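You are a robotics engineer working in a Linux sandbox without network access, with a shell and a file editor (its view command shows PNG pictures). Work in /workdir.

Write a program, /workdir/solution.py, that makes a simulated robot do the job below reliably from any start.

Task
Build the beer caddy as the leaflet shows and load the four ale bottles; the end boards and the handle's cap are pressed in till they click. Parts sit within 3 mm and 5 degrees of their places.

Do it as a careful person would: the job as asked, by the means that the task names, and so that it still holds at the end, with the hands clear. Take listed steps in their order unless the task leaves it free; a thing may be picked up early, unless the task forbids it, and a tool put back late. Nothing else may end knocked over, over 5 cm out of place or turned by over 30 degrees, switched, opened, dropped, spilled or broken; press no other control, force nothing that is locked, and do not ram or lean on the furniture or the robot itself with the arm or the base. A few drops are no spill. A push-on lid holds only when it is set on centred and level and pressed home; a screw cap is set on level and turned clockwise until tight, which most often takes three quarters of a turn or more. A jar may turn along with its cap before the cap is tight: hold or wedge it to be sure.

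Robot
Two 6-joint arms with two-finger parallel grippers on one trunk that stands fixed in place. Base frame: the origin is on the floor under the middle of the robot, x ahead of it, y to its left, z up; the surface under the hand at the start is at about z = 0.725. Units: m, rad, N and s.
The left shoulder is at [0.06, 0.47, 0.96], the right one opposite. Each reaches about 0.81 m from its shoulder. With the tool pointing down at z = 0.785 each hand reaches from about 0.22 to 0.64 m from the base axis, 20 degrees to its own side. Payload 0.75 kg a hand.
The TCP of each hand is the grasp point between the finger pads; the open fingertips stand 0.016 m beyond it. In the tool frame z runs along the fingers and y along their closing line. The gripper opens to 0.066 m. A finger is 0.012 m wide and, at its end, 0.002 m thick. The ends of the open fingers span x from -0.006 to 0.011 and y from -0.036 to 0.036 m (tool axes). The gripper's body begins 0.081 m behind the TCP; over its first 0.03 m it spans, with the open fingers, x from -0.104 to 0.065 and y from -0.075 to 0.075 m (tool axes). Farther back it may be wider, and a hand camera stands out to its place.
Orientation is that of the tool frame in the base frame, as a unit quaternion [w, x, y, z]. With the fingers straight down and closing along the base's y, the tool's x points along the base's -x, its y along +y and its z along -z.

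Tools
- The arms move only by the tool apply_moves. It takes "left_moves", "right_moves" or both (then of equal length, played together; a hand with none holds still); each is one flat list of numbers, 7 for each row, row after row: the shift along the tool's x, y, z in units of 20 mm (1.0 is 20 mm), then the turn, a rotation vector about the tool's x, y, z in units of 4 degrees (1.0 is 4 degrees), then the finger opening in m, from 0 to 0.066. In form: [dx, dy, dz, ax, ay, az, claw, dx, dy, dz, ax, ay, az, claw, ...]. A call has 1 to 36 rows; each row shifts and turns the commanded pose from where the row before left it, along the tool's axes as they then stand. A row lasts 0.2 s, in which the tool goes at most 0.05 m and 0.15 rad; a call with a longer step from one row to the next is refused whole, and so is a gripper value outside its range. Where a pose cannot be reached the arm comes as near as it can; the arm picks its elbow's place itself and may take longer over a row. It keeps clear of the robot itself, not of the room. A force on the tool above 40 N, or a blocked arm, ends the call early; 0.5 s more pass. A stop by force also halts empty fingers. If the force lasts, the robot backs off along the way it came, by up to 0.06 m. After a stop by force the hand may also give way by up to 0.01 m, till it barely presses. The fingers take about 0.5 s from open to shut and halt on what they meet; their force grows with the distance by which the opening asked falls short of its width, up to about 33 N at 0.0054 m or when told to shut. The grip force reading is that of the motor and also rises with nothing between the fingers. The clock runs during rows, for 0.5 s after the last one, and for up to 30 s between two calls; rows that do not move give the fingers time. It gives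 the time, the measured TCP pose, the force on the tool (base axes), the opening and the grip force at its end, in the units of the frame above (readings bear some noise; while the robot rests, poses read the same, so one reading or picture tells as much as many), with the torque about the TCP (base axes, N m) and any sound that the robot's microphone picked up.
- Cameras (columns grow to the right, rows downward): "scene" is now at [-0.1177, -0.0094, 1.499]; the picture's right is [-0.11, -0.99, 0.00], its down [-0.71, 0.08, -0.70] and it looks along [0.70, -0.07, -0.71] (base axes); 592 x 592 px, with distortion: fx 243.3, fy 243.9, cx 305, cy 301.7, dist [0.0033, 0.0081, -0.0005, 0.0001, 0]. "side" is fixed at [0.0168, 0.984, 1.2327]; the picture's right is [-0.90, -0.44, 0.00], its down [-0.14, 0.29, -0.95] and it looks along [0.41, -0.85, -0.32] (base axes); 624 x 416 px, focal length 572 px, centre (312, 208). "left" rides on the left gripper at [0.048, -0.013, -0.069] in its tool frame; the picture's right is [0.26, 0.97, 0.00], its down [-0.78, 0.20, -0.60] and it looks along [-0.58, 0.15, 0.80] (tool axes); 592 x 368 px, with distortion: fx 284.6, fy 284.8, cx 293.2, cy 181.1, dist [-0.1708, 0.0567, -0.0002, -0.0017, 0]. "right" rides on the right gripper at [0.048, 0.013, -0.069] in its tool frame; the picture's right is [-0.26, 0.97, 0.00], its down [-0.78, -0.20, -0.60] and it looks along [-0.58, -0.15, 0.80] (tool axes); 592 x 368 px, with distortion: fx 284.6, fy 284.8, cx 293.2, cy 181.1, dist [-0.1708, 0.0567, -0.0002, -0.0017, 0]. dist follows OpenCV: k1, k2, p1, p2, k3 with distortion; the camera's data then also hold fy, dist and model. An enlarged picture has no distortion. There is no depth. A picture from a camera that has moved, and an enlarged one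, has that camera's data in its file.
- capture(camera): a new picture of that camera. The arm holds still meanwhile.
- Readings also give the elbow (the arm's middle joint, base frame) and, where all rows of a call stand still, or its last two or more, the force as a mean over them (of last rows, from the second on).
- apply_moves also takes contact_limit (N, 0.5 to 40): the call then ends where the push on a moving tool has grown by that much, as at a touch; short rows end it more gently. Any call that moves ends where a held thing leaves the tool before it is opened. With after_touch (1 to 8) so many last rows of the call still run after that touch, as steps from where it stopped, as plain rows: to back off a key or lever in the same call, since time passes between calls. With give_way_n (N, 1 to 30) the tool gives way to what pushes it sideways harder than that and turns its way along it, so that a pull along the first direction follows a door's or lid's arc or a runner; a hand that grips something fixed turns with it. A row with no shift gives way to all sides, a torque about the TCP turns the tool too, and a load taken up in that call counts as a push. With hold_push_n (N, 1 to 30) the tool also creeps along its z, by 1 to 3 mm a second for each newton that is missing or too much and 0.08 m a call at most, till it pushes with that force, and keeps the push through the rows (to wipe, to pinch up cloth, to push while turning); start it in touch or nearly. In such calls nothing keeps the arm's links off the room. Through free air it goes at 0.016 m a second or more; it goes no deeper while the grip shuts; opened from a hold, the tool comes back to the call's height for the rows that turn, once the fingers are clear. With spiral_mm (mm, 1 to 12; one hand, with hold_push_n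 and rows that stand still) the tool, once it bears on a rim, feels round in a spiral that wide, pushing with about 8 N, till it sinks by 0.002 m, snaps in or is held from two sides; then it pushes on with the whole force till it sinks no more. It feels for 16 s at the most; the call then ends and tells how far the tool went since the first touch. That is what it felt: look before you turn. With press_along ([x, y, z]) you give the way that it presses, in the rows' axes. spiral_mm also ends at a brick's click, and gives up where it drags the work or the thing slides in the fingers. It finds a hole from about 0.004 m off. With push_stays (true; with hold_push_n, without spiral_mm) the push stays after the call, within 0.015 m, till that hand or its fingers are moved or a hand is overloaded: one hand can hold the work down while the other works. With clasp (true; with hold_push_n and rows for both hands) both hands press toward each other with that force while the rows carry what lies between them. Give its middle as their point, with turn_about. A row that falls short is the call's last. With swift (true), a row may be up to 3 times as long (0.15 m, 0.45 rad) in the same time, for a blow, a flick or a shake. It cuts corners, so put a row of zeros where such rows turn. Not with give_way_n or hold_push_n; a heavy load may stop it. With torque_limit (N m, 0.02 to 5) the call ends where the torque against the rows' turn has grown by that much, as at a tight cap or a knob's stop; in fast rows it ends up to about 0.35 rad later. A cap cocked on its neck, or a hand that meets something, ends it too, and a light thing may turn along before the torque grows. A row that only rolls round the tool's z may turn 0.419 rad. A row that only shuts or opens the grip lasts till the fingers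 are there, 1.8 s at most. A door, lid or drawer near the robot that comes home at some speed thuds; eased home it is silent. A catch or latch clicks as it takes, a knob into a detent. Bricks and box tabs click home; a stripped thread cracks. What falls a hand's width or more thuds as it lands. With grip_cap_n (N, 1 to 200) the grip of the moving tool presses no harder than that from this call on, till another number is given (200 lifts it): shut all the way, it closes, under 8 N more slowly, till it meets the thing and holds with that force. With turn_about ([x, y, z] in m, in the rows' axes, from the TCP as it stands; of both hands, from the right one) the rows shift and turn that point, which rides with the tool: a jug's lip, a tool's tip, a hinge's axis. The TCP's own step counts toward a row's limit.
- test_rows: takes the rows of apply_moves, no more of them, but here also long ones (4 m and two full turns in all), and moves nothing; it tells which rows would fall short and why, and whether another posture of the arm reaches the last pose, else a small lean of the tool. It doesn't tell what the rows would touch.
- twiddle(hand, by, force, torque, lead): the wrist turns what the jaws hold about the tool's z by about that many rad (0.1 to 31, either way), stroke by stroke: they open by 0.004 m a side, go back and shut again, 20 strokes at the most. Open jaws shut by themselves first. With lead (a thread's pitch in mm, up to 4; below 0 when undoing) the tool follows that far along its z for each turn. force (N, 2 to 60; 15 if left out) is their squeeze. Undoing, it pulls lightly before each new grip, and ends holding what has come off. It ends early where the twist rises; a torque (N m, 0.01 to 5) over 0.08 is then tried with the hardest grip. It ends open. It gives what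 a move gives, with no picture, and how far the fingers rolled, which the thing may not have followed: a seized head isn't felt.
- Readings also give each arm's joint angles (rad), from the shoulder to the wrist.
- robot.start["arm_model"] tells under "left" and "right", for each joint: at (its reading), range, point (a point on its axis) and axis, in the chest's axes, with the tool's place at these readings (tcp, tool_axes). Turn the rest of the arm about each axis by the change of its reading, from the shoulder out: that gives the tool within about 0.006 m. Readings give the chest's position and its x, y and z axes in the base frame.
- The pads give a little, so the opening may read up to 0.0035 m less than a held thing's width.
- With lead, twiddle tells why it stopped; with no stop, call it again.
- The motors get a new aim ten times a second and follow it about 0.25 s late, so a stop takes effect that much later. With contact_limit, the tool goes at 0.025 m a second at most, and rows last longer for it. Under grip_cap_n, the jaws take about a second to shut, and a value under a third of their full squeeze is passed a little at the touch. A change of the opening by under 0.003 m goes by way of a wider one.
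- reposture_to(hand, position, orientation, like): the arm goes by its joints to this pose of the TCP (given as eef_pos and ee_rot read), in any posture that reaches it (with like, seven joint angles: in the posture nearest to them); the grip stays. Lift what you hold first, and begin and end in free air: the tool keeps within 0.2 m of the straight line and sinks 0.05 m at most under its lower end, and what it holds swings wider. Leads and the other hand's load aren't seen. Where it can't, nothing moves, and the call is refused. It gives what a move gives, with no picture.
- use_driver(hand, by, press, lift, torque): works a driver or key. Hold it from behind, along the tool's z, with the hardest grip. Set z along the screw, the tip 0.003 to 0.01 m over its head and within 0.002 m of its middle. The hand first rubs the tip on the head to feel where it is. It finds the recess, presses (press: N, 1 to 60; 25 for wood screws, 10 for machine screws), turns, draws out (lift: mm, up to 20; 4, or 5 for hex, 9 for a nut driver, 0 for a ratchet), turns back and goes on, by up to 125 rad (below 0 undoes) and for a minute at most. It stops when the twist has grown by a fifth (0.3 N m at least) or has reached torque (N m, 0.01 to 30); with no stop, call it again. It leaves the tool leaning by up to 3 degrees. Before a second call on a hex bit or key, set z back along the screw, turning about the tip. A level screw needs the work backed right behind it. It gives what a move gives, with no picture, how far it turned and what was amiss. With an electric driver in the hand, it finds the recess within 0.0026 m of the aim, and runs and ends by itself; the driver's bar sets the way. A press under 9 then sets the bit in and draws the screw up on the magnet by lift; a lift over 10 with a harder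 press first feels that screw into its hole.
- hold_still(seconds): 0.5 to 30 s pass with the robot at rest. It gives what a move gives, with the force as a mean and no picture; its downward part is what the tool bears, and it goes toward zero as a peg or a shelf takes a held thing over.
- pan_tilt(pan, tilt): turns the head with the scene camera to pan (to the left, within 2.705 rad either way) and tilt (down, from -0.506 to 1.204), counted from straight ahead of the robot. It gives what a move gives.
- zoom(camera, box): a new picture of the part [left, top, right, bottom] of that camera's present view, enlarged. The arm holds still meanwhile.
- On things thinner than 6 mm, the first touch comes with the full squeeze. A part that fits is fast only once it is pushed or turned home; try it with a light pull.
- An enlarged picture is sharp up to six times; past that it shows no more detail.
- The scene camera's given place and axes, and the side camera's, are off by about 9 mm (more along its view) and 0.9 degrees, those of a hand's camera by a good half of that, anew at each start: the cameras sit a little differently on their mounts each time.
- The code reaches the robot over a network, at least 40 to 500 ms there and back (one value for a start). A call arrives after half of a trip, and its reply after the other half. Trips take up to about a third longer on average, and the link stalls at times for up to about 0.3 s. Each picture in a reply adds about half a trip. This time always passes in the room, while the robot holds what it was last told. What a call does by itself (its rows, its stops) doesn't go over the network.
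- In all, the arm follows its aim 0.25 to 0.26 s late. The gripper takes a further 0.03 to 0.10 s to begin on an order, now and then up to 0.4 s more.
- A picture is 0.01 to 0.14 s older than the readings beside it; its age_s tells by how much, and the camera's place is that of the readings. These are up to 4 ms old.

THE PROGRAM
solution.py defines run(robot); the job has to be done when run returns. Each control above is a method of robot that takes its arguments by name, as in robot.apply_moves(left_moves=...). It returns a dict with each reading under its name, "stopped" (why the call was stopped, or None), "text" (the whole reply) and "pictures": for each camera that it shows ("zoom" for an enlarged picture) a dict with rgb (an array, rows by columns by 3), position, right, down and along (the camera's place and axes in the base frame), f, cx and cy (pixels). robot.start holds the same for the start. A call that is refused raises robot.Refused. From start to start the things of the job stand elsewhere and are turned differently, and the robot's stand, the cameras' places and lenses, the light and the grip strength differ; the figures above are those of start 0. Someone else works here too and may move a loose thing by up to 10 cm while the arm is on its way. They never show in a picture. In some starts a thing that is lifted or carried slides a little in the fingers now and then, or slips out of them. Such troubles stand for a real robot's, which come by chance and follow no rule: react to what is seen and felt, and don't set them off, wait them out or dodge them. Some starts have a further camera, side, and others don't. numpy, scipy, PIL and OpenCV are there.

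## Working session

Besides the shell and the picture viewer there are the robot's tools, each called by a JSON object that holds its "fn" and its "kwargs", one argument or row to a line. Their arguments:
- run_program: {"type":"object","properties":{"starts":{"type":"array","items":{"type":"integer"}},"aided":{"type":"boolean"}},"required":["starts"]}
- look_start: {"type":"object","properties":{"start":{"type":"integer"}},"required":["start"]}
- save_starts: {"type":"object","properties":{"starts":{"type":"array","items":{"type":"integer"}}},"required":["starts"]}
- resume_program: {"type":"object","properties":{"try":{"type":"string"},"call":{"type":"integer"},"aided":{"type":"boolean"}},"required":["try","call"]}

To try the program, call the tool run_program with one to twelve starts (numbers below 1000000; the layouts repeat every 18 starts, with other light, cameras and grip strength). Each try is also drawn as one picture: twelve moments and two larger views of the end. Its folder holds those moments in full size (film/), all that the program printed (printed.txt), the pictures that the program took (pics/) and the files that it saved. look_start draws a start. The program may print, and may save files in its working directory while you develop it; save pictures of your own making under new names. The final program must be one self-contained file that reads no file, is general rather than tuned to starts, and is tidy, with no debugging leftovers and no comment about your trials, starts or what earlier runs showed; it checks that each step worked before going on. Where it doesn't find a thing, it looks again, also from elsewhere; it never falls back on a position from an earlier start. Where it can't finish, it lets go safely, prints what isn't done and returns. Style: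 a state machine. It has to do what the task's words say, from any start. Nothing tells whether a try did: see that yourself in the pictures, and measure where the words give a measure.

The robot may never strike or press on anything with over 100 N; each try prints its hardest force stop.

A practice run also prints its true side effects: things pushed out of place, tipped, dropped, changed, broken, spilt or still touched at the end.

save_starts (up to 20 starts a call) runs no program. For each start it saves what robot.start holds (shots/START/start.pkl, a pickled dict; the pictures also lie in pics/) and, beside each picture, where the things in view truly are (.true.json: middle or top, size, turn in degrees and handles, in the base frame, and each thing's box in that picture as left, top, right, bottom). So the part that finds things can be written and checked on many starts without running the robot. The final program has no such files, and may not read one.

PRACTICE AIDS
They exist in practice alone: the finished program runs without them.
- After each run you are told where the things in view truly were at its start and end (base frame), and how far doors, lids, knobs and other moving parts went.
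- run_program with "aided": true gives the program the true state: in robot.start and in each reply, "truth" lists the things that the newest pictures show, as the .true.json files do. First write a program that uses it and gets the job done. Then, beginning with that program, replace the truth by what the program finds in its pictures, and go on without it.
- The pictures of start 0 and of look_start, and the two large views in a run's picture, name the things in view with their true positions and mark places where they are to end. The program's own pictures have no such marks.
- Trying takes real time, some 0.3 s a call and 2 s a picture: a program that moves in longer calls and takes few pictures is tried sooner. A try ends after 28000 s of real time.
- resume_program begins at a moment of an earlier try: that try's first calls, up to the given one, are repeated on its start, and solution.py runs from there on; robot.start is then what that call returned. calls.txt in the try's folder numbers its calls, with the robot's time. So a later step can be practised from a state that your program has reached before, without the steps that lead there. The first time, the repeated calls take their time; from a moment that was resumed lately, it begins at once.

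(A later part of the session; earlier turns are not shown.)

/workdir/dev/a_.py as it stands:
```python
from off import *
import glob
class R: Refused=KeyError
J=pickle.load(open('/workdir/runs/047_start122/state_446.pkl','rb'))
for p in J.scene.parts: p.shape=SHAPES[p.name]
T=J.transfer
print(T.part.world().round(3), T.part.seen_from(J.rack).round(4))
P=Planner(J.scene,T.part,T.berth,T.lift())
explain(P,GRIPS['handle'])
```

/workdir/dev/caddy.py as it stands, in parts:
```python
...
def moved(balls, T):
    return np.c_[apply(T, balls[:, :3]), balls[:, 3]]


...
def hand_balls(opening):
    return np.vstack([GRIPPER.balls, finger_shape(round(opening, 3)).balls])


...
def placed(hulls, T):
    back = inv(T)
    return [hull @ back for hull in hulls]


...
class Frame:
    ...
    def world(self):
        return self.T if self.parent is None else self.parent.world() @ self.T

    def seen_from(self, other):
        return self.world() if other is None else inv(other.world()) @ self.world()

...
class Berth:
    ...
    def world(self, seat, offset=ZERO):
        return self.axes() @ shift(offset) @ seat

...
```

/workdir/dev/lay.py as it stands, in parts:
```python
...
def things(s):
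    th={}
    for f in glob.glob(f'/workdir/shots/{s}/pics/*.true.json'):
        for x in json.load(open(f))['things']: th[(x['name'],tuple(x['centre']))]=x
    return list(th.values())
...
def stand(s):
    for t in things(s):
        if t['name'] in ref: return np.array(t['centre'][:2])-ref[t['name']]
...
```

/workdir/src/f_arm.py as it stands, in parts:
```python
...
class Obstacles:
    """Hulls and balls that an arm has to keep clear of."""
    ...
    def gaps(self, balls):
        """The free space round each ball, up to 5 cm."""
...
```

```bash
cd /workdir && cat >> dev/a_.py <<'EOF'
G=GRIPS['handle']; S=J.scene
poses=T.part.world()@SYMMETRIES['handle']
tools=(poses[:,None]@G.poses).reshape(-1,4,4)
hand=hand_balls(G.opening)
B=np.array([moved(hand,t) for t in tools])
print(S.room[:3,3],J.rack.world()[:3,3]); print((T.part.seen_from(J.rack)[:3,3]*1e3).round(1))
for name,h in [('rack',placed(SHAPES['rack'].hulls,J.rack.world()))]+[('room%d'%i,[h]) for i,h in enumerate(placed(ROOM.hulls,S.room))]:
    g=Obstacles(h).gaps(B).min(1); k=np.argsort(tools[:,2,2])[:12]; print(name,(g[k]*1e3).round(0))
import json
for s in (14,3,7):
    import lay
    rk=[t for t in lay.things(s) if 'rack' in t['name']][0]
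    for t in lay.things(s):
        if not any(w in t['name'] for w in ('caddy','ale','handle')) and s==14: print(t['name'],((np.array(t['centre'])-[.31+lay.stand(s)[0],rk['centre'][1],.725])*1e3).round(),t.get('size'))
EOF
cd dev && python3 a_.py; cat ../src/f_arm.py
```

```text
[[ 1.    0.02 -0.04  0.45]
 [-0.04 -0.   -1.    0.26]
 [-0.02  1.   -0.    0.74]
 [ 0.    0.    0.    1.  ]] [[ 1.    0.02  0.04 -0.07]
 [ 0.04 -0.   -1.    0.11]
 [-0.02  1.   -0.    0.02]
 [ 0.    0.    0.    1.  ]]
   no plan for handle [0.45 0.17 0.74] -> [0.45 0.01 0.92] 
    take left n=432 slack ok per step [199 167 165 164] all 157 best 0.54 gaps max [ -0.6 -12.4  -5.4   0.8] joint -12.4 n 0
    put  left n=432 slack ok per step [258 272 225 222 217] all 189 best 0.63 gaps max [50.  50.   6.9 22.8 41.6] joint 6.9 n 151
    take right n=432 slack ok per step [0 0 0 0] all 0 best -0.18
    put  right n=432 slack ok per step [ 0  4 32 33 33] all 0 best -0.18
[0.35 0.14 0.72] [0.51 0.14 0.72]
[-71.2 112.7  16.3]
rack [8. 8. 8. 8. 7. 7. 6. 6. 6. 6. 7. 7.]
room0 [ 3.  3.  3.  3.  3.  3. -2. -2. -3. -3. -3. -3.]
room1 [50. 50. 50. 50. 50. 50. 50. 50. 50. 50. 50. 50.]
room2 [50. 50. 50. 50. 50. 50. 50. 50. 50. 50. 50. 50.]
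room3 [50. 50. 50. 50. 50. 50. 50. 50. 50. 50. 50. 50.]
room4 [-16. -16. -19. -19. -13. -13. -20. -20. -17. -17. -22. -22.]
room5 [50. 50. 50. 50. 50. 50. 50. 50. 50. 50. 50. 50.]
room6 [50. 50. 50. 50. 50. 50. 50. 50. 50. 50. 50. 50.]
parts rack [158.   0.  20.] [0.2, 0.25, 0.04]
whole butter stick [ 80. 208.  22.] [0.12, 0.032, 0.032]
butter board [ 80. 253.   3.] [0.235, 0.058, 0.006]
mill hopper [ 130. -617.   27.] [0.058, 0.058, 0.055]
microwave dish [180. 253.  23.] [0.206, 0.072, 0.046]
# ---------------------------------------------------------------- the arms

class Setback(Exception):
    """A step did not work."""


class Obstacles:
    """Hulls and balls that an arm has to keep clear of."""

    def __init__(self, hulls, balls=()):
        self.hulls = [np.float32(hull) for hull in hulls]
        self.planes = np.vstack(self.hulls)
        self.starts = np.cumsum([0] + [len(hull) for hull in hulls[:-1]])
        self.balls = np.reshape(balls, (-1, 4))

    def gaps(self, balls):
        """The free space round each ball, up to 5 cm."""
        centres, radii = np.float32(balls[..., :3].reshape(-1, 3)), balls[..., 3].ravel()
        gaps = radii + 0.05
        low, high = centres.min(0), centres.max(0)
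        nearest = np.minimum(self.planes[:, :3] * low, self.planes[:, :3] * high).sum(1) + self.planes[:, 3]
        for hull, least in zip(self.hulls, np.maximum.reduceat(nearest, self.starts)):
            if least < 0.09:
                gaps = np.minimum(gaps, (hull[:, :3] @ centres.T + hull[:, 3:]).max(0))
        near = self.balls[((self.balls[:, :3] > low - 0.13) & (self.balls[:, :3] < high + 0.13)).all(1)]
        if len(near):
            gaps = np.minimum(gaps, (cdist(centres, near[:, :3]) - near[:, 3]).min(1))
        return (gaps - radii).reshape(balls.shape[:-1])


class Route:
    """A free way between two postures: random trees grow from both till they meet.

    Near its ends the way may be as tight as the ends are. A heavy load is kept level.
    """

    def __init__(self, arm, ends, obstacles, hand, load):
        self.arm, self.ends, self.obstacles, self.hand = arm, np.array(ends), obstacles, hand
        self.weight, self.random = WEIGHTS[load.name] if load else 0, arm.scene.belief.random
        self.level = self.weight > 1
        self.anchors = arm.balls(self.ends, hand)
        self.tight = np.minimum(obstacles.gaps(self.anchors) - 3 * MM, 6 * MM)
        self.least_slack, self.margin = min(arm.linkage.slack(self.ends, self.weight).min() - 0.01, 0), 0

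    def advance(self, a, b):
        """The free postures at the start of the leg from a to b, and whether that is all of it."""
        fine = self.arm.leg(a, b, 0.018, self.level)
        sound = ((self.arm.linkage.slack(fine, self.weight) > self.least_slack)
                 & (np.abs(np.diff([a, *fine], axis=0)).max(1) < 0.25))
        for first in range(0, len(fine), 12):
            balls = self.arm.balls(fine[first:first + 12], self.hand)
            away = np.linalg.norm(balls[:, None] - self.anchors, axis=3)
            needed = np.minimum((self.tight + 0.12 * away).min(1), self.margin)
            free = sound[first:first + 12] & (self.obstacles.gaps(balls) >= needed).all(1)
            if not free.all():
                return fine[:first + free.argmin()], False
        return fine, True

    def sample(self, tree, scatter):
        """A posture near the tree or near the straight way."""
        random = self.random
        for _ in range(30):
            a, b = self.arm.pose_at(np.array([tree[random.integers(len(tree))][-1], self.ends[random.integers(2)]]))
            T = blend(a, b, random.uniform() ** 2) @ shift(-random.uniform(0, 0.08) * Z * (random.uniform() < 0.3))
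            T[:3, :3] = rot(random.normal(0, 4 * scatter * random.uniform(), 3) * (Z if self.level else 1)) @ T[:3, :3]
            T[:3, 3] += scatter * (random.normal(size=3) * random.uniform() + random.uniform(0, 2) * Z)
            q = self.arm.posture(T)
            if self.arm.linkage.slack(q, self.weight) > 0.03:
                break
        return q

    def extend(self, tree, goal):
        """Grows the tree, a list of ways from its root, toward a posture; tells whether it got there."""
        way = tree[np.argmin(np.square(np.array([way[-1] for way in tree]) - goal) @ [4, 4, 2, 1, 1, 0.5])]
        free, arrived = self.advance(way[-1], goal)
        if arrived or len(free) > 3:
            tree.append(way + [goal if arrived else free[-2]])
        return arrived

    def shortened(self, way):
        corners = [way.pop(0)]
        while way:
            farthest = next((k for k in range(len(way) - 1, 0, -1) if self.advance(corners[-1], way[k])[1]), 0)
            corners.append(way[farthest])
            way = way[farthest + 1:]
        return corners

    def find(self):
        trees = [[self.ends[0]]], [[self.ends[1]]]
        for count in range(1000):
            self.margin = np.interp(count, (60, 300), (0.022, 0.009))
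            tree, other = trees[::(-1) ** count]
            size = len(tree)
            if count == 300:
                for corner in self.arm.last_way:
                    self.extend(tree, corner)
            elif count:
                self.extend(tree, self.sample(tree, np.interp(count, (0, 150), (0.04, 0.14))))
            if (not count or len(tree) > size) and self.extend(other, tree[-1][-1]):
                corners = self.arm.last_way = self.shortened(trees[0][-1] + trees[1][-1][-2::-1])
                pace = np.interp(self.weight, (0, 2, 5), (0.03, 0.02, 0.012))
                legs = [self.arm.leg(a, b, pace, self.level) for a, b in zip(corners, corners[1:])]
                return [*np.vstack(legs), self.ends[1], self.ends[1]]
        return None


class Arm:
    """One arm with its camera. Postures are joint readings; poses are true ones, as believed.

    The joints are soft, so every command leads the wanted posture by what weight, friction and
    the wanted push take away from it.
    """

    PLAY = spread_of(0.6, 0.08)
    STIFFNESS = np.array([50, 260, 240, 60, 95, 25])
    FRICTION = np.array([3.5, 10, 5.5, 3, 3, 5]) * 1e-3
    SHIVER = np.outer([*np.linspace(3.6, 1, 12) * (-1) ** np.arange(12), 0, 0], [3, 13, -10, 4, 5, 6]) * 1e-3

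    def __init__(self, scene, side):
        start, belief = scene.robot.start, scene.belief
        self.scene, self.side, self.held, self.claw = scene, side, None, OPEN
        self.grips, self.slop, self.bound_for, self.last_way = None, 0.02, [], []
        self.linkage = Linkage(start["arm_model"][side])
        self.root = shift(self.linkage.shoulder + start["chest position"])
        outward = np.sign(self.root[1, 3])
        self.home = pose(rot(-0.4 * outward * Z) @ rot(2.9 * Y), (0.35, 0.39 * outward, 1.06))
        self.shoulder = Frame(belief, None, self.root, spread_of((6, 4, 2), 0.3))
        self.joints = Joints(belief, self.shoulder, self.linkage, np.array([0.7, 0.7, 0.7, 2.5, 3, 5]) * DEG)
        self.tool = Frame(belief, self.joints, np.eye(4), self.PLAY)
        self.fingers = Part(belief, "fingers", None, self.tool, spread=spread_of(0.5, 0.5))
        self.note(start)
        self.restart(self.root @ self.linkage.tool(self.q + self.droop(self.q)))
        picture = start["pictures"][side]
        self.mount = inv(self.reading) @ lens_pose(picture)
        self.camera = Camera(belief, side, picture, self.tool, self.mount, spread_of(4, 0.4))

    def restart(self, command):
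        self.command, self.aim, self.settled = command, self.q, 0
        self.thrust = self.lag = np.zeros(6)

    def note(self, reply):
        w, *axis = reply[self.side + "_ee_rot"]
        self.read(pose(rot(unit(axis) * 2 * np.arctan2(norm(axis), w)), reply[self.side + "_eef_pos"]))
        self.width = reply[self.side + "_gripper_width"]
        self.fingers.shape = finger_shape(round(self.width, 3))

    def read(self, reading):
        self.reading, self.q = reading, self.linkage.solve(inv(self.root) @ reading)
        kept = np.exp(-norm(self.q - self.joints.read))
        self.tool.fade(kept, self.PLAY)
        self.tool.T = blend(np.eye(4), self.tool.T, kept)
        self.joints.read = self.q
        self.joints.correct(0)

    def posture(self, T):
        return self.linkage.solve(inv(self.shoulder.T) @ T @ inv(self.tool.T)) - self.joints.offsets

    def pose_at(self, q):
        return self.shoulder.T @ self.linkage.tool(q + self.joints.offsets) @ self.tool.T

    def bringing(self, T):
        """The tool's pose that brings the held part to T."""
        return T @ inv(self.held.T)

    def hand(self):
        if self.held:
            return np.vstack([hand_balls(self.width), moved(self.held.shape.balls, self.held.T)])
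        return hand_balls(self.claw)

    def balls(self, postures, hand):
        """Balls round the forearm and the hand, for each posture."""
        _, _, elbow, wrist, _, _, tool = self.linkage.links(postures + self.joints.offsets)
        along = np.linspace(0, 1, 9)[:, None]
        forearm = elbow[:, None, :3, 3] * (1 - along) + wrist[:, None, :3, 3] * along
        centres = np.concatenate([forearm, apply_each(tool, hand[:, :3])], 1)
        radii = np.broadcast_to(np.r_[np.full(9, 0.042), hand[:, 3] + self.slop], centres.shape[:2])
        return np.dstack([apply(self.shoulder.T, centres), radii])

    def hulls(self):
        """What the arm hides from a camera."""
        links = self.linkage.links(self.q + self.joints.offsets)
        return (placed(GRIPPER.hulls + self.fingers.shape.hulls, self.shoulder.T @ links[6])
                + placed(FOREARM.hulls, self.shoulder.T @ links[4]))

    def clearance(self, postures, obstacles, hand):
        """The least free space in each posture; negative where the arm can't take it."""
        gaps = np.full(len(postures), -1.0)
        within = np.flatnonzero(self.linkage.slack(postures) > 0)
        for first in range(0, len(within), 60):
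            some = within[first:first + 60]
            gaps[some] = obstacles.gaps(self.balls(postures[some], hand)).min(1)
        return gaps

    def give(self, q, *loads):
        """How far the joints yield to loads, each a link, a point on it and the force that it exerts."""
        frames = np.array(self.linkage.links(q))
        axes, torques = frames[np.arange(6), :3, Linkage.AXES], np.zeros(6)
        for link, point, force in loads:
            levers = apply(frames[link], point) - frames[:link, :3, 3]
            torques[:link] += (axes[:link] * (levers @ skew(force))).sum(1)
        return torques * self.linkage.signs / self.STIFFNESS

    def droop(self, q):
        loads = [(link, ZERO, weight * Z) for link, weight in Linkage.WEIGHTS.items()]
        if self.held:
            loads.append((6, apply(self.held.T, self.held.shape.middle()), WEIGHTS[self.held.name] * Z))
        return self.give(q, *loads)

    def rows(self, postures):
        """The commands, each a pose and an opening, that take the arm through these postures."""
        leading = np.array([q + self.droop(q) + self.lag for q in postures])
        return [(T, self.claw) for T in self.root @ self.linkage.tool(leading)]

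    def moves(self, rows):
        """The rows as steps from the last command, in the form that the robot takes."""
        moves = []
        for T, claw in rows:
            step = twist_of(inv(self.command) @ T)
            step /= max(1, norm(step[:3]) / 0.049, norm(step[3:]) / 0.148)
            moves += np.r_[step[:3] / 0.02, step[3:] / (4 * DEG), claw].tolist()
            self.command = self.command @ nudge(step)
        return moves

    def follow(self, postures):
        self.aim = postures[-1]
        self.thrust = self.lag = np.zeros(6)
        self.scene.play({self: self.rows(postures)})

    def leg(self, a, b, pace, straight):
        """Postures from a to b that start and end gently; pace is the tool's way in a row."""
        A, *_, B = stages = self.linkage.tool(np.linspace(a, b, 2 if straight else 6))
        way = sum(max(norm((T - S)[:3, 3]), 0.36 * angle_between(S, T)) for S, T in zip(stages, stages[1:]))
        shares = ramp(max(way / pace, np.abs(a - b).max() / 0.11))
        if not straight:
            return a + np.outer(shares, b - a)
        return self.linkage.solve(np.array([blend(A, B, share) for share in shares]))

    def nearby(self, T):
        """The posture for a pose that is to be reached in a straight line, where only the fingers may touch."""
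        q = self.posture(T)
        obstacles = self.scene.obstacles(ignore=[self.held, *self.scene.lost])
        now, then = obstacles.gaps(self.balls(np.array([self.aim, q]), GRIPPER.balls)).min(1)
        slack = self.linkage.slack(self.leg(self.aim, q, 0.01, True)).min()
        if slack < -0.095 or np.abs(q - self.aim).max() > 3 or then < min(now, 0) - 6 * MM:
            self.restart(self.command)
            raise Setback(f"the {self.side} arm can't get there")
        return q

    def stroke(self, T, *pushes, pace=0.005, dwell=2):
        """Rows for a slow straight move to T that builds up pushes, each a point of the tool and a force."""
        q = self.nearby(T)
        thrust = self.give(q, *[(6, point, force) for point, force in pushes])
        path = self.leg(self.aim + self.thrust, q + thrust, pace, True)
        path += self.FRICTION * np.tanh((q + thrust - self.q) / 0.004)
        self.aim, self.thrust = q, thrust
        return self.rows([*path] + [path[-1]] * dwell + [q + thrust] * bool(dwell))

    def glide(self, T, *pushes, pace=0.005):
        self.scene.play({self: self.stroke(T, *pushes, pace=pace)})

    def allow_for_lag(self):
        """Makes further strokes lead by most of what the last one, in free air, fell short."""
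        self.lag = np.clip(self.lag + 0.7 * (self.aim - self.q), -0.015, 0.015)

    def settle(self, T):
        """Brings the tool to rest at T in free air; a dying shiver frees the joints from their friction."""
        for _ in range(3):
            q = self.nearby(T)
            self.follow([*self.leg(self.aim, q, 0.012, True), *(q + self.SHIVER)])
            self.settled += 1
            shown = self.root @ self.linkage.tool(self.q + self.droop(self.q))
            self.command = blend(self.command, shown, max(1 / self.settled, 0.4))
            if self.miss(T) < 2 * MM:
                break

    def miss(self, T):
        return norm(twist_of(inv(T) @ self.tool.world()) * [1, 1, 1, 0.1, 0.1, 0.1])

    def grip(self, opening):
        self.claw = opening
        self.scene.play({self: self.rows([self.aim + self.thrust] * 5)})

    def has_hold(self):
        return abs(self.width - self.grips.width) < 6 * MM

    def let_go(self):
        self.held, self.thrust = None, np.zeros(6)
        self.grip(self.grips.opening)

    def travel(self, T):
        ends, obstacles = np.array([self.aim, self.posture(T)]), self.scene.obstacles(self)
        if obstacles.gaps(self.balls(ends, self.hand())).min() < 0:
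            obstacles = self.scene.obstacles(self, ignore=self.scene.lost)
        route = Route(self, ends, obstacles, self.hand(), self.held)
        postures = route.tight[1].min() > -0.015 and route.find()
        if not postures:
            raise Setback(f"the {self.side} arm has no free way")
        self.follow(postures)

    def back_off(self, by):
        self.glide(self.pose_at(self.aim) @ shift(-by * Z), pace=0.008)

    def retire(self):
        if not self.held and self.miss(self.home) > 0.05:
            self.travel(self.home)

Traceback (most recent call last):
  File "/workdir/dev/a_.py", line 21, in <module>
    rk=[t for t in lay.things(s) if 'rack' in t['name']][0]
       ~~~~~~~~~~~~~~~~~~~~~~~~~~~~~~~~~~~~~~~~~~~~~~~~~^^^
IndexError: list index out of range
```

```bash
cd /workdir && for r in runs/04[0-9]_* runs/03[5-9]_*; do grep -H -E "left the (tool|fingers)" $r/log.txt 2>/dev/null | grep -v '!!' | cut -c1-150; done; ls runs | awk -F_ '{print $1}' | uniq -c | tail -14 | tr '\n' ' '; cat src/g_scene.py
```

```text
runs/040_start44/log.txt:CARRY: stopped in row 4 (right hand): the held thing left the tool; the commanded pose is now the measured one
runs/040_start44/log.txt:CARRY: stopped in row 6 (right hand): the held thing left the tool; the commanded pose is now the measured one
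runs/040_start56/log.txt:CARRY: stopped in row 6 (right hand): the held thing left the tool; the commanded pose is now the measured one
runs/040_start56/log.txt:CARRY: stopped in row 6 (right hand): the held thing left the tool; the commanded pose is now the measured one
runs/041_start83/log.txt:CARRY: stopped in row 16 (left hand): the held thing left the tool; the commanded pose is now the measured one
runs/045_start102/log.txt:HOIST: stopped in row 10 (right hand): the held thing left the tool; the commanded pose is now the measured one
runs/045_start103/log.txt:GRASP: stopped in row 10 (right hand): the held thing left the tool; the commanded pose is now the measured one
runs/045_start99/log.txt:GRASP: stopped in row 10 (right hand): the held thing left the tool; the commanded pose is now the measured one
runs/046_start119/log.txt:CARRY: stopped in row 10 (right hand): the held thing left the tool; the commanded pose is now the measured one
runs/047_start122/log.txt:CARRY: stopped in row 9 (left hand): the held thing left the tool; the commanded pose is now the measured one
runs/047_start124/log.txt:GRASP: the bottle has left the fingers
      1 034       1 035       1 036       1 037      12 038       4 039       8 040       4 041       4 042       4 043       4 044       4 045       4 046       4 047 # ---------------------------------------------------------------- the scene

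class Scene:
    """The arms, the parts and the room, and the calls to the robot that keep them up to date."""

    def __init__(self, robot):
        self.robot, self.belief = robot, Belief()
        self.left, self.right = self.arms = Arm(self, "left"), Arm(self, "right")
        self.fixed = [Camera(self.belief, name, picture, None, lens_pose(picture), spread_of((7, 7, 12), 0.8))
                      for name, picture in robot.start["pictures"].items() if name in ("scene", "side")]
        self.parts, self.lost, self.room = [], [], shift((0.185, 0.2, BENCH_Z))
        self.clicks = self.pops = 0

    def other(self, arm):
        return self.right if arm is self.left else self.left

    def free_arm(self, point):
        """The arm on the point's side, unless it holds something."""
        arm = self.left if point[1] > 0 else self.right
        return self.other(arm) if arm.held else arm

    def holder(self, part):
        return next((arm for arm in self.arms if arm.held is part), None)

    def add(self, name, parent=None, T=np.eye(4), spread=spread_of(1.2, 0.7)):
        self.parts.append(Part(self.belief, name, SHAPES[name], parent, T, spread))
        return self.parts[-1]

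    def named(self, name):
        return [part for part in self.parts if part.name == name]

    def family(self, part):
        """The part with all that is mounted on it."""
        return [part] + [member for child in self.parts if child.parent is part for member in self.family(child)]

    def known(self):
        return [part for part in self.parts if not any(part in self.family(lost) for lost in self.lost)]

    def play(self, rows):
        """Plays each arm's rows together."""
        count = max(map(len, rows.values()))
        rows = {arm: own + own[-1:] * (count - len(own)) for arm, own in rows.items()}
        for first in range(0, count, 36):
            reply = self.robot.apply_moves(
                **{arm.side + "_moves": arm.moves(own[first:first + 36]) for arm, own in rows.items()})
            self.clicks += str(reply.get("heard")).count("snap")
            self.pops += str(reply.get("heard")).count("pop")
            for arm in self.arms:
                arm.note(reply)
            shortfalls = np.array(re.findall(r"short by ([\d.]+) m and ([\d.]+) rad", reply["text"]) + [(0, 0)], float)
            if reply["stopped"] or (shortfalls > (0.008, 0.05)).any():
                for arm in rows:
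                    arm.restart(arm.reading)
                raise Setback(reply["stopped"] or "out of reach")

    def obstacles(self, arm=None, ignore=(), leeway=0):
        """The room and the parts, with leeway round loose bottles; for one arm, the other one too.

        What is lost may stand anywhere.
        """
        hulls = placed(ROOM.hulls, self.room) + TRUNK.hulls
        for part in self.known():
            if part not in ignore and not (arm and arm.held is part):
                margin = leeway if part.name == "bottle" and part.parent is None else 0
                hulls += [hull - (0, 0, 0, margin) for hull in part.hulls()]
        if any(part not in ignore for part in self.lost):
            hulls += placed(ANYWHERE.hulls, self.room)
        if arm is None:
            return Obstacles(hulls)
        other = self.other(arm)
        return Obstacles(hulls, other.balls(np.array([other.q, *other.bound_for]), hand_balls(other.width)))

    def screens(self, camera):
        """All that may hide something from the camera, apart from the hand that bears it."""
        things = self.known() + [arm for arm in self.arms if arm.camera is not camera]
        return placed(SHELF.hulls, self.room) + [hull for thing in things for hull in thing.hulls()]

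    def snap(self, camera, points, border):
        """A picture from the camera, enlarged to these points."""
        data = self.robot.zoom(camera=camera.name, box=camera.box(points, border))["pictures"]["zoom"]
        for arm in self.arms:
            if arm.camera is camera:
                arm.read(lens_pose(data) @ inv(arm.mount))
        return Picture(data, camera)

    def blinds(self, camera):
        """The hulls that hide things from the camera, in its frame."""
        fingers = [hull for arm in self.arms if arm.camera is camera for hull in arm.fingers.hulls()]
        return placed(self.screens(camera) + fingers, inv(camera.world()))

    def fit(self, picture, parts, least):
        return self.belief.fit(picture, parts, lambda: self.blinds(picture.camera), least)

    def unsettle(self, part, mm, degrees):
        """Allows for a part's having moved: in the fingers, or on what it stands on."""
        if self.holder(part):
            rocking = min(degrees / 2, 3.5)
            part.loosen(spread_of((mm, min(mm / 3, 2), mm), (rocking, degrees, rocking)), inv(part.T))
            if part.name == "bottle":
                part.pin_upright(2 * DEG, shift(inv(part.T)[2, 3] * Z))
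        elif part.parent is None and part.name in RESTS:
            part.loosen(spread_of((mm, mm, 0), (0, 0, degrees)), inv(part.world()) @ shift(part.middle()))
        else:
            part.loosen(spread_of(mm, degrees), shift(part.shape.middle()))

    def motions(self, camera, part):
        """How far a part may have moved since it was last seen, in mm and degrees; the likeliest first."""
        holder, motions = self.holder(part), [(0.15, 0.1), (2, 2), (6, 7)]
        if holder and camera is self.other(holder).camera:
            return motions + [(90 * np.ptp(part.shape.corners, axis=0).max(), 20)]
        return motions[:2] if part.parent in self.named("rack") else motions

    def track(self, picture, part, members, steady):
        """Fits a part with its members, allowing for more and more motion; tells whether that worked."""
        good, start, best, state = GOOD_FIT[part.name], self.belief.save(), 0, None
        for mm, degrees in ((0.15, 0.1), (1, 1)) if steady else self.motions(picture.camera, part):
            if best < good + (0.19 if degrees < 10 else 0.07):
                self.unsettle(part, mm, degrees)
                share = (self.fit(picture, members, 0) or 0) - min(0.015 * mm, 0.11)
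                if share > best:
                    best, state = share, self.belief.save()
                self.belief.restore(start)
        self.belief.restore(state if best >= good else start)
        return best >= good

    def look(self, camera, *parts, steady=False):
        """Takes a picture of the parts and tells for each whether it was there; steady ones have just been seen."""
        families = [[part] + [member for member in self.family(part) if member not in parts] for part in parts]
        points = np.vstack([member.corners() for members in families for member in members])
        doubt = max(norm(part.doubt(camera)[:3]) for part in parts)
        picture = self.snap(camera, points, 0.008 + 2 * doubt)
        return np.array([self.track(picture, members[0], members, steady) for members in families])

    def view(self, arm, *parts, **wishes):
        """Takes the arm's camera to where it sees the parts well and looks at them."""
        arm.travel(self.vantage(arm, parts, **wishes))
        return self.look(arm.camera, *parts)

    def confirm(self, part):
        """Tells whether a free hand's camera, from a new place, sees the part about where it is thought to be."""
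        arm = self.free_arm(part.middle())
        self.other(arm).retire()
        self.unsettle(part, 1, 0.5)
        return any(self.view(arm, part, unlike=[arm.q]).all() for _ in range(2))

    def outlooks(self, arm, focus, distances, heights, unlike):
        """Some free postures, unlike certain others, in which the arm's camera looks at focus."""
        random = self.belief.random
        bearing, roll = random.uniform(-np.pi, np.pi, (2, 4000))
        height = random.uniform(*heights, 4000) * DEG
        axes = Rotation.from_euler("ZYZ", np.c_[bearing, np.pi / 2 + height, roll]).as_matrix()
        poses = poses_of(axes, focus - random.uniform(*distances, (4000, 1)) * axes[:, :, 2])
        postures = arm.posture(poses @ turn(-0.2 * X) @ inv(arm.camera.T))
        postures = postures[(arm.linkage.slack(postures) > 0.12) & (np.abs(postures[:, 3]) < 2)]
        for q in unlike:
            apart = np.linalg.norm((arm.pose_at(postures) - arm.pose_at(q)) @ arm.camera.T[:, 3], axis=1)
            postures = postures[(np.abs(postures - q).max(1) > 0.7) & (apart > 0.09)]
        postures = postures[np.argsort(np.abs(postures - arm.q).max(1) + random.uniform(0, 2, len(postures)))][:400]
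        return postures[arm.clearance(postures, self.obstacles(arm), arm.hand()) > 0.035][:30]

    def vantage(self, arm, parts, focus=None, distances=(0.17, 0.36), heights=(20, 75), unlike=()):
        """The tool pose from which a part, or one against another, is measured best."""
        focus = parts[-1].middle() if focus is None else focus
        postures = self.outlooks(arm, focus, distances, heights, unlike)
        if len(postures) < 4:
            postures = np.vstack([postures, self.outlooks(arm, focus, (distances[0], 0.55), (heights[0], 88), unlike)])
        if not len(postures):
            raise Setback(f"the {arm.side} arm has no place to look from")
        screens, fingers = self.screens(arm.camera), placed(arm.fingers.shape.hulls, inv(arm.camera.T))
        costs = []
        for q in postures:
            back = inv(arm.pose_at(q) @ arm.camera.T)
            error = expected_error(arm.camera, back, parts, focus, placed(screens, back) + fingers)
            costs.append(np.log(error) + 0.15 * np.abs(q - arm.q).max())
        return arm.pose_at(postures[np.argmin(costs)])

    def witnesses(self, parts, focus):
        """The better one of the fixed cameras, if it can measure one part against another."""
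        errors = [expected_error(camera, inv(camera.world()), parts, focus, self.blinds(camera))
                  for camera in self.fixed]
        return [self.fixed[np.argmin(errors)]] if min(errors) < 10 * MM else []


def expected_error(camera, back, parts, focus, blinds):
    """How well a picture would tell where a part is at focus, or one against another."""
    wanted = np.hstack([sign * adjoint(shift(-focus) @ part.world()) * part.measurable
                        for sign, part in zip((1, -1), parts)])
    wanted[3:] *= 0.08
    outline = Outline(camera.lens, [part.shape for part in parts], [back @ part.world() for part in parts], blinds)
    normal = np.diag(np.tile(spread_of(5, 2), len(parts)) ** -2)
    if len(outline):
        normal += outline.information(outline.apart, outline.apart)[0]
    return np.sqrt(np.trace(wanted @ np.linalg.solve(normal, wanted.T)))


GOOD_FIT = dict(brink=0.6, base=0.65, board=0.65, slat=0.62, rack=0.6, handle=0.6, cap=0.55, bottle=0.5)
```

```bash
cd /workdir && grep -h -E "DROP|LANDED" runs/0*/log.txt | cut -c1-130 | paste - - | awk '{$1=$1};1' | sed 's/DROP //; s/LANDED [a-z]* /-> /' | sort | head -60; cat src/h_search.py | sed -n 1,229p
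```

```text
LANDED [([0.402, 0.077, 0.836], -33.0, 0), ([0.406, 0.007, 0.836], -96.0, 0), ([0.32, 0.074, 0.836], -35.0, 0), ([0.342, -0.166
LANDED [([0.404, -0.061, 0.836], -168.0, 0), ([0.402, 0.009, 0.836], -77.0, 0), ([0.319, 0.009, 0.836], 180.0, 0), ([0.472, -0. LANDED [([0.446, -0.039, 0.836], 37.0, 0), ([0.445, -0.109, 0.836], -95.0, 0), ([0.364, -0.035, 0.836], -15.0, 0), ([0.495, -0.
LANDED [([0.44, -0.015, 0.807], -89.0, 0), ([0.44, 0.194, 0.753], -95.0, 90)] bottle row 4 from [ 416. -336. 724.] at [ 413. -313. 793.]
LANDED [([0.551, -0.287, 0.828], -64.0, 0), ([0.55, -0.2, 0.828], 42.0, 0), ([0.467, -0.211, 0.828], -100.0, 0), ([0.413, -0.32 LANDED [([0.444, -0.226, 0.828], -23.0, 0), ([0.402, -0.035, 0.836], -142.0, 0), ([0.405, 0.034, 0.836], -153.0, 0), ([0.321, 0
board row 1 from [464. 239. 733.] at [467. 228. 809.] -> [0.465, 0.238, 0.837] 0.0 0 [0.733, 0.941]
board row 12 from [490. 303. 733.] at [417. 155. 964.] -> [0.425, 0.192, 0.843] 1.0 13 [0.72, 0.966]
board row 2 from [488. 197. 733.] at [480. 180. 826.] -> [0.498, 0.196, 0.864] 5.0 17 [0.763, 0.966]
board row 6 from [505. 256. 735.] at [459. 190. 889.] -> [0.431, 0.182, 0.822] 0.0 37 [0.732, 0.912]
board row 6 from [584. 212. 733.] at [529. 154. 809.] LANDED [([0.413, -0.105, 0.838], -91.0, 0), ([0.426, 0.065, 0.771], -97.0, 99)]
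bottle row 1 from [ 397. -124. 725.] at [ 402. -122. 1020.] -> [0.383, -0.216, 0.828] -173.0 0 [0.725, 0.931]
bottle row 2 from [ 314. -149. 725.] at [ 319. -152. 768.] -> [0.312, -0.161, 0.828] -142.0 0 [0.725, 0.931]
bottle row 4 from [312. -97. 725.] at [ 320. -101. 780.] -> [0.317, -0.097, 0.828] -69.0 0 [0.725, 0.931]
bottle row 6 from [ 323. -112. 725.] at [ 330. -111. 793.] -> [0.315, -0.115, 0.828] 157.0 0 [0.725, 0.931]
bottle row 6 from [ 441. -199. 725.] at [ 426. -189. 822.] LANDED [([0.364, -0.307, 0.755], 153.0, 90), ([0.4, 0.042, 0.836], -112.0, 0), ([0.515, -0.294, 0.828], 174.0, 0), ([0.549, -0.
cap row 4 from [ 343. -172. 726.] at [ 343. -193. 767.] -> [0.354, -0.195, 0.734] -33.0 0 [0.725, 0.744]
cap row 5 from [ 367. -327. 725.] at [ 365. -324. 812.] -> [0.349, -0.325, 0.734] -137.0 0 [0.725, 0.744]
cap row 6 from [ 318. -171. 725.] at [ 319. -172. 845.] -> [0.289, -0.26, 0.74] -92.0 87 [0.718, 0.761]
handle row 2 from [329. 317. 751.] at [347. 307. 842.] LANDED [([-0.034, 0.211, 0.054], 127.0, 90)]
handle row 2 from [343. 387. 752.] at [358. 354. 825.] -> [0.343, 0.286, 0.751] 0.0 90 [0.73, 0.772]
handle row 2 from [358. 342. 751.] at [379. 322. 829.] -> [0.359, 0.244, 0.751] -1.0 90 [0.73, 0.772]
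handle row 5 from [376. 330. 751.] at [373. 310. 911.] LANDED [([0.359, 0.254, 0.751], 179.0, 90)]
handle row 6 from [336. 273. 752.] at [389. 165. 894.] -> [0.36, 0.1, 0.742] 9.0 94 [0.716, 0.768]
handle row 8 from [317. 325. 751.] at [375. 210. 930.] -> [0.34, 0.137, 0.741] -6.0 94 [0.712, 0.769]
slat row 1 from [396. 192. 734.] at [393. 183. 801.] -> [0.382, 0.191, 0.753] -86.0 0 [0.733, 0.773]
slat row 2 from [398. 302. 734.] at [381. 301. 784.] -> [0.389, 0.301, 0.769] -92.0 0 [0.749, 0.789]
slat row 5 from [428. 230. 734.] at [430. 242. 831.] LANDED [([0.442, 0.018, 0.807], -88.0, 0), ([0.421, 0.248, 0.753], -108.0, 90)]
slat row 6 from [413. 257. 734.] at [364. 135. 848.] -> [0.399, 0.154, 0.752] -89.0 90 [0.747, 0.758]
slat row 8 from [417. 239. 734.] at [394. 184. 919.] -> [0.385, 0.209, 0.76] -92.0 19 [0.733, 0.788]
# ---------------------------------------------------------------- finding things

def grid(xs, ys, zs):
    return np.array(list(itertools.product(xs, ys, zs))) * MM


def circle(radius, z):
    return turns(10)[:, :3, 0] * radius * MM + z * MM * Z


# Colours against the bench's, as the logarithms of red over green, green over blue and brightness, with their spreads.
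COLOURS = dict(wood=((0, -0.02, -0.08), (0.08, 0.1, 0.4)), brown=((0, -0.21, -0.4), (0.08, 0.08, 0.27)),
               green=((-0.38, -0.23, -0.7), (0.19, 0.12, 0.5)), red=((0.7, -0.26, -0.38), (0.42, 0.18, 0.55)),
               glass=((-0.06, -0.26, -0.65), (0.14, 0.13, 0.42)), grey=((-0.24, -0.36, -0.05), (0.09, 0.11, 0.4)))

# Points of each thing that show a colour, or (False) don't.
PATCHES = dict(
    brink=[("wood", True, grid((6, 14), range(-220, 221, 20), [0])),
           ("wood", False, grid((-6, -14, -30), range(-220, 221, 20), [0]))],
    base=[("brown", True, grid(range(-84, 85, 56), range(-87, 88, 58), [20])),
          ("brown", False, np.vstack([grid((-112, 112), (-70, 0, 70), [10]), grid((-70, 0, 70), (-116, 116), [10])]))],
    rack=[("grey", True, grid((-118, -67, -18, 28, 77, 118), (-88, -65, 65, 88), [8]))],
    board=[("wood", True, np.vstack([grid((-60, 0, 60), [0], (30, 90)), grid([0], [0], (130, 165, 202))]))],
    slat=[("green", True, np.vstack([grid([0], range(-96, 97, 32), (4, 36)), grid([0], (-96, 96), (15, 25))])),
          ("green", False, np.vstack([grid([0], range(-90, 91, 45), (-12, 52)), grid([0], (-106, 106), (10, 30))]))],
    handle=[("brown", True, circle(9, -6)), ("wood", True, grid([0], [0], range(25, 190, 20)))],
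    cap=[("brown", True, circle(6, 10)), ("wood", True, circle(25, 8))],
    bottle=[("red", True, circle(4, 203)), ("glass", True, np.vstack([circle(20, 125), circle(4, 160)]))])

GOOD_COLOURS = dict(brink=0.6, base=0.3, rack=0.25, board=0.3, slat=0.4, handle=0.4, cap=0.45, bottle=0.5)

# The poses in which things stand on the bench, and the axes about which they tip when they fall.
RESTS = dict(brink=turns(1), base=turns(36)[:18], rack=turns(36), cap=turns(1), bottle=turns(1))
TIPPING = dict(board=X, slat=Y, handle=Z, cap=X, bottle=X)


class Colouring:
    """How well the pixels of a picture match each colour."""

    def __init__(self, picture, bench):
        self.picture, self.back = picture, inv(picture.camera.world())
        tints = np.dstack([-np.diff(picture.log), picture.log.mean(2)])
        shown = tints[self.cells(bench)]
        tints -= np.median(shown[shown[:, 1] >= np.percentile(shown[:, 1], 70)], 0)
        self.matches = {name: np.pad(1 / (1 + (((tints - mean) / spread) ** 2).sum(2)[1:-1, 1:-1] ** 2), 1,
                                     constant_values=0.2) for name, (mean, spread) in COLOURS.items()}

    def cells(self, points):
        pixels = np.rint(np.clip(self.picture.project(apply(self.back, points)), 0, self.picture.size - 1)).astype(int)
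        return pixels[..., 1], pixels[..., 0]

    def scores(self, members, poses):
        """How well the colours bear out that the first member, with the others on it, has each pose."""
        shares = []
        for member in members:
            for colour, shown, points in PATCHES[member.name]:
                points = apply_each(poses, apply(member.seen_from(members[0]), points))
                share = self.matches[colour][self.cells(points)].mean(1)
                shares.append(share if shown else (1 - share) ** 2)
        return np.prod(shares, 0) ** (1 / len(shares))

    def edge_scores(self, shape, poses, within):
        """How well the picture's edges follow the shape's in each of some poses that are turned alike."""
        picture, seen = self.picture, self.back @ poses
        eye = inv(seen[0])[:3, 3]
        points, tangents, features, facing = shape.samples(eye, 3 + len(shape.edges) // 300)
        pixels, ahead = (picture.project(apply_each(seen, (points + step * tangents)[facing])) for step in (0, MM))
        misses = picture.edge_distance(pixels, (ahead - pixels)[..., ::-1] * [-1, 1]) * norm(eye) / picture.f
        inside = (np.abs(pixels - picture.size / 2) < picture.size / 2).all(2)
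        weights = (features[facing] == features[facing, None]).sum(1) ** -0.5
        return np.where(inside, np.maximum(1 - misses / within, 0), 0.2) @ weights / (weights.sum() + 1e-9)


class Search:
    """Looks for things of a kind anywhere on the bench: colours suggest places, and the edges have to bear them out."""

    SPOTS = grid(range(190, 690, 6), range(-480, 480, 6), [BENCH_Z / MM])
    OVERLOOKED, TALLEST, BORDER, ROUGHNESS = 0.3, 0.21, 0, (7, 5)

    def __init__(self, scene, parts, near=None, hints=()):
        self.scene, self.parts, self.hints, self.odds = scene, parts, hints, np.ones(len(self.SPOTS))
        self.near, self.views = near, []
        scene.lost += [part for part in parts if part not in scene.lost]
        if near is not None:
            self.odds = 0.05 + np.exp(-(self.distances(near) / 0.13) ** 4)
        self.odds *= self.SPOTS[:, 0] > scene.room[0, 3]
        self.unseen = self.odds * (self.taken().gaps(np.c_[self.SPOTS + 0.005 * Z, 0 * self.odds]) > 0)

    def distances(self, points):
        return cdist(self.SPOTS[:, :2], np.atleast_2d(points)[:, :2]).min(1)

    def taken(self):
        hulls = [hull for part in self.scene.known() for hull in part.hulls()]
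        return Obstacles(placed(SHELF.hulls, self.scene.room) + hulls)

    def missing(self):
        return [part for part in self.parts if part in self.scene.lost]

    def run(self, cameras):
        """Tries these cameras from where they are, then the free hands' cameras from one place after another."""
        for camera in itertools.chain(cameras, self.round_trip()):
            sought = self.missing()
            self.scan(camera)
            for part in sought:
                if part not in self.scene.lost and not self.scene.confirm(part):
                    self.scene.lost.append(part)
                    self.odds[self.distances(part.middle()) < 0.02] *= 1e-3
            if not self.missing():
                return
        raise Setback(f"a {self.parts[0].name} isn't found")

    def sample_at(self, spot):
        return shift(spot)

    def round_trip(self):
        """Takes a hand's camera to the stretch of bench that is most worth a look, again and again."""
        scene, some, tried = self.scene, self.SPOTS[::23], []
        for _ in range(8):
            focus = some[(np.exp(-(cdist(some, some) / 0.14) ** 2) @ self.unseen[::23]).argmax()]
            arm, probe = scene.free_arm(focus), self.missing()[0]
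            probe.T, arm.claw = self.sample_at(focus), OPEN
            self.unseen[self.distances(focus) < 0.15] *= 0.7
            scene.other(arm).retire()
            arm.travel(scene.vantage(arm, [probe], distances=(0.3, 0.48), heights=(45, 88), unlike=tried[-2:]))
            tried.append(arm.q)
            yield arm.camera

    def scan(self, camera):
        scene, size = self.scene, np.ptp(self.parts[0].shape.corners, axis=0)
        shown, back, blinds = self.unseen > 0.1 * self.unseen.max(), inv(camera.world()), scene.blinds(camera)
        layers = self.SPOTS + 0.01 * Z, self.SPOTS + min(size[2], self.TALLEST) * Z
        for layer in layers:
            seen = apply(back, layer[shown])
            shown[shown] = camera.lens.shows(seen) & ~hidden(blinds, ZERO, seen)
            if shown.sum() < 100:
                return
        picture = scene.snap(camera, np.vstack([layer[shown] for layer in layers]), size.max() / 2 + self.BORDER)
        self.views.append(Colouring(picture, self.SPOTS[shown]))
        self.unseen[shown] *= self.OVERLOOKED
        while self.missing() and self.spot(self.missing()[0]):
            pass

    def guesses(self, colouring, members):
        """The free poses that the colours suggest, each with its score; the best first."""
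        rests, balls = RESTS[members[0].name], members[0].shape.balls
        scores = np.array([colouring.scores(members, poses_of(rest[:3, :3], self.SPOTS)) for rest in rests])
        scores *= self.odds ** 0.05
        least, taken = GOOD_COLOURS[members[0].name], self.taken()
        while scores.max() > least:
            rest, spot = np.unravel_index(scores.argmax(), scores.shape)
            T, score = shift(self.SPOTS[spot]) @ rests[rest], scores.max()
            alike = [angle_between(T, other) < 25 * DEG for other in rests]
            scores[np.ix_(alike, np.abs(self.SPOTS - self.SPOTS[spot]).max(1) < 0.02)] = 0
            if not len(balls) or taken.gaps(moved(balls, T)).min() > -6 * MM:
                least = max(least, 0.65 * score)
                yield T, score

    def likeliest(self, members):
        return [*((T, 1) for T in self.hints), *itertools.islice(self.guesses(self.views[-1], members), 8)]

    def spot(self, part):
        """Tells whether the part is in the last picture, and is still there in an enlarged one."""
        scene, picture, members = self.scene, self.views[-1].picture, self.scene.family(part)
        guesses = self.likeliest(members)
        twins = [other.middle() for other in scene.known() if other.name == part.name]
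        start, results = scene.belief.save(), []
        scene.lost.remove(part)
        for T, score in guesses:
            part.reset(None, T, spread_of(0.5, 0.2))
            scene.unsettle(part, *self.ROUGHNESS)
            share = scene.fit(picture, members, 0) or 0
            if share > GOOD_FIT[part.name] + 0.1 and all(norm(part.middle() - twin) > 0.03 for twin in twins):
                results.append((share + 0.5 * score, scene.belief.save()))
            scene.belief.restore(start)
        if results:
            scene.belief.restore(max(results, key=lambda result: result[0])[1])
            if scene.look(picture.camera, part).all():
                return True
        scene.belief.restore(start)
        scene.lost.append(part)
        return False


class Salvage(Search):
    """Looks for a part that may lie or lean anyhow: scattered guesses climb toward what the last pictures show."""

    OVERLOOKED, TALLEST, BORDER, ROUGHNESS = 0.8, 0.05, 0.12, (3, 3)

    def sample_at(self, spot):
        return pose(self.hints[-1][:3, :3], spot + 0.04 * Z) @ shift(-self.parts[0].shape.middle())

    def scattered(self, part):
        """Poses about the way that the part has come, all toppled in one random way."""
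        random, middle = self.scene.belief.random, part.shape.middle()
        before = self.hints[random.choice((0, -1))] @ random.choice(SYMMETRIES[part.name])
        R = (rot(random.normal(size=3) * (4, 4, random.choice((6, 20, 80))) * DEG) @ before[:3, :3]
             @ rot(min(random.uniform(0, 150), 90) * DEG * TIPPING[part.name]))
        places = (random.choice(self.near, 150) + (R - before[:3, :3]) @ middle
                  + random.normal(size=(150, 3)) * random.choice((0.02, 0.04, 0.09), (150, 1)))
        places[:, 2] = BENCH_Z - ((part.shape.corners - middle) @ R[2]).min() + random.exponential(0.025, 150)
        return poses_of(R, places - R @ middle)

    def varied(self, part, T, by):
        random, middle = self.scene.belief.random, part.shape.middle()
        steps = random.normal(size=(100, 6)) * (random.uniform(size=(100, 6)) < 0.6) * np.linspace(0, by, 100)[:, None]
        return T @ poses_of(Rotation.from_rotvec(steps[:, 3:] * (10 + 15 * TIPPING[part.name])).as_matrix(),
                            middle + steps[:, :3]) @ shift(-middle)

    def best(self, part, poses, within):
        """The best of the poses and its score; one that runs through the bench or a twin doesn't count for much."""
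        scores = np.mean([view.edge_scores(part.shape, poses, within) + 0.4 * view.scores([part], poses)
                          for view in self.views[-3:]], 0)
        centres = apply_each(poses, part.shape.balls[:, :3])
        twins = [hull for other in self.scene.named(part.name) if other is not part for hull in other.hulls()]
        solids = Obstacles(twins + placed(ROOM.hulls[:1], self.scene.room))
        scores -= 0.5 * (solids.gaps(np.dstack([centres, 0 * centres[..., 0]])) < MM).mean(1)
        return poses[scores.argmax()], scores.max()

    def likeliest(self, members):
        part = members[0]
        if len(self.views) < 3:
            return []
        swarm = [(T, 2) for T in self.hints] + [self.best(part, self.scattered(part), 0.014) for _ in range(250)]
        for within in np.geomspace(0.014, 0.003, 10):
            fittest = sorted(swarm, key=lambda guess: -guess[1])[:int(0.67 * len(swarm)) + 1]
            swarm = [self.best(part, self.varied(part, T, within), within) for T, _ in fittest]
        return sorted(swarm, key=lambda guess: -guess[1])[:3]
```

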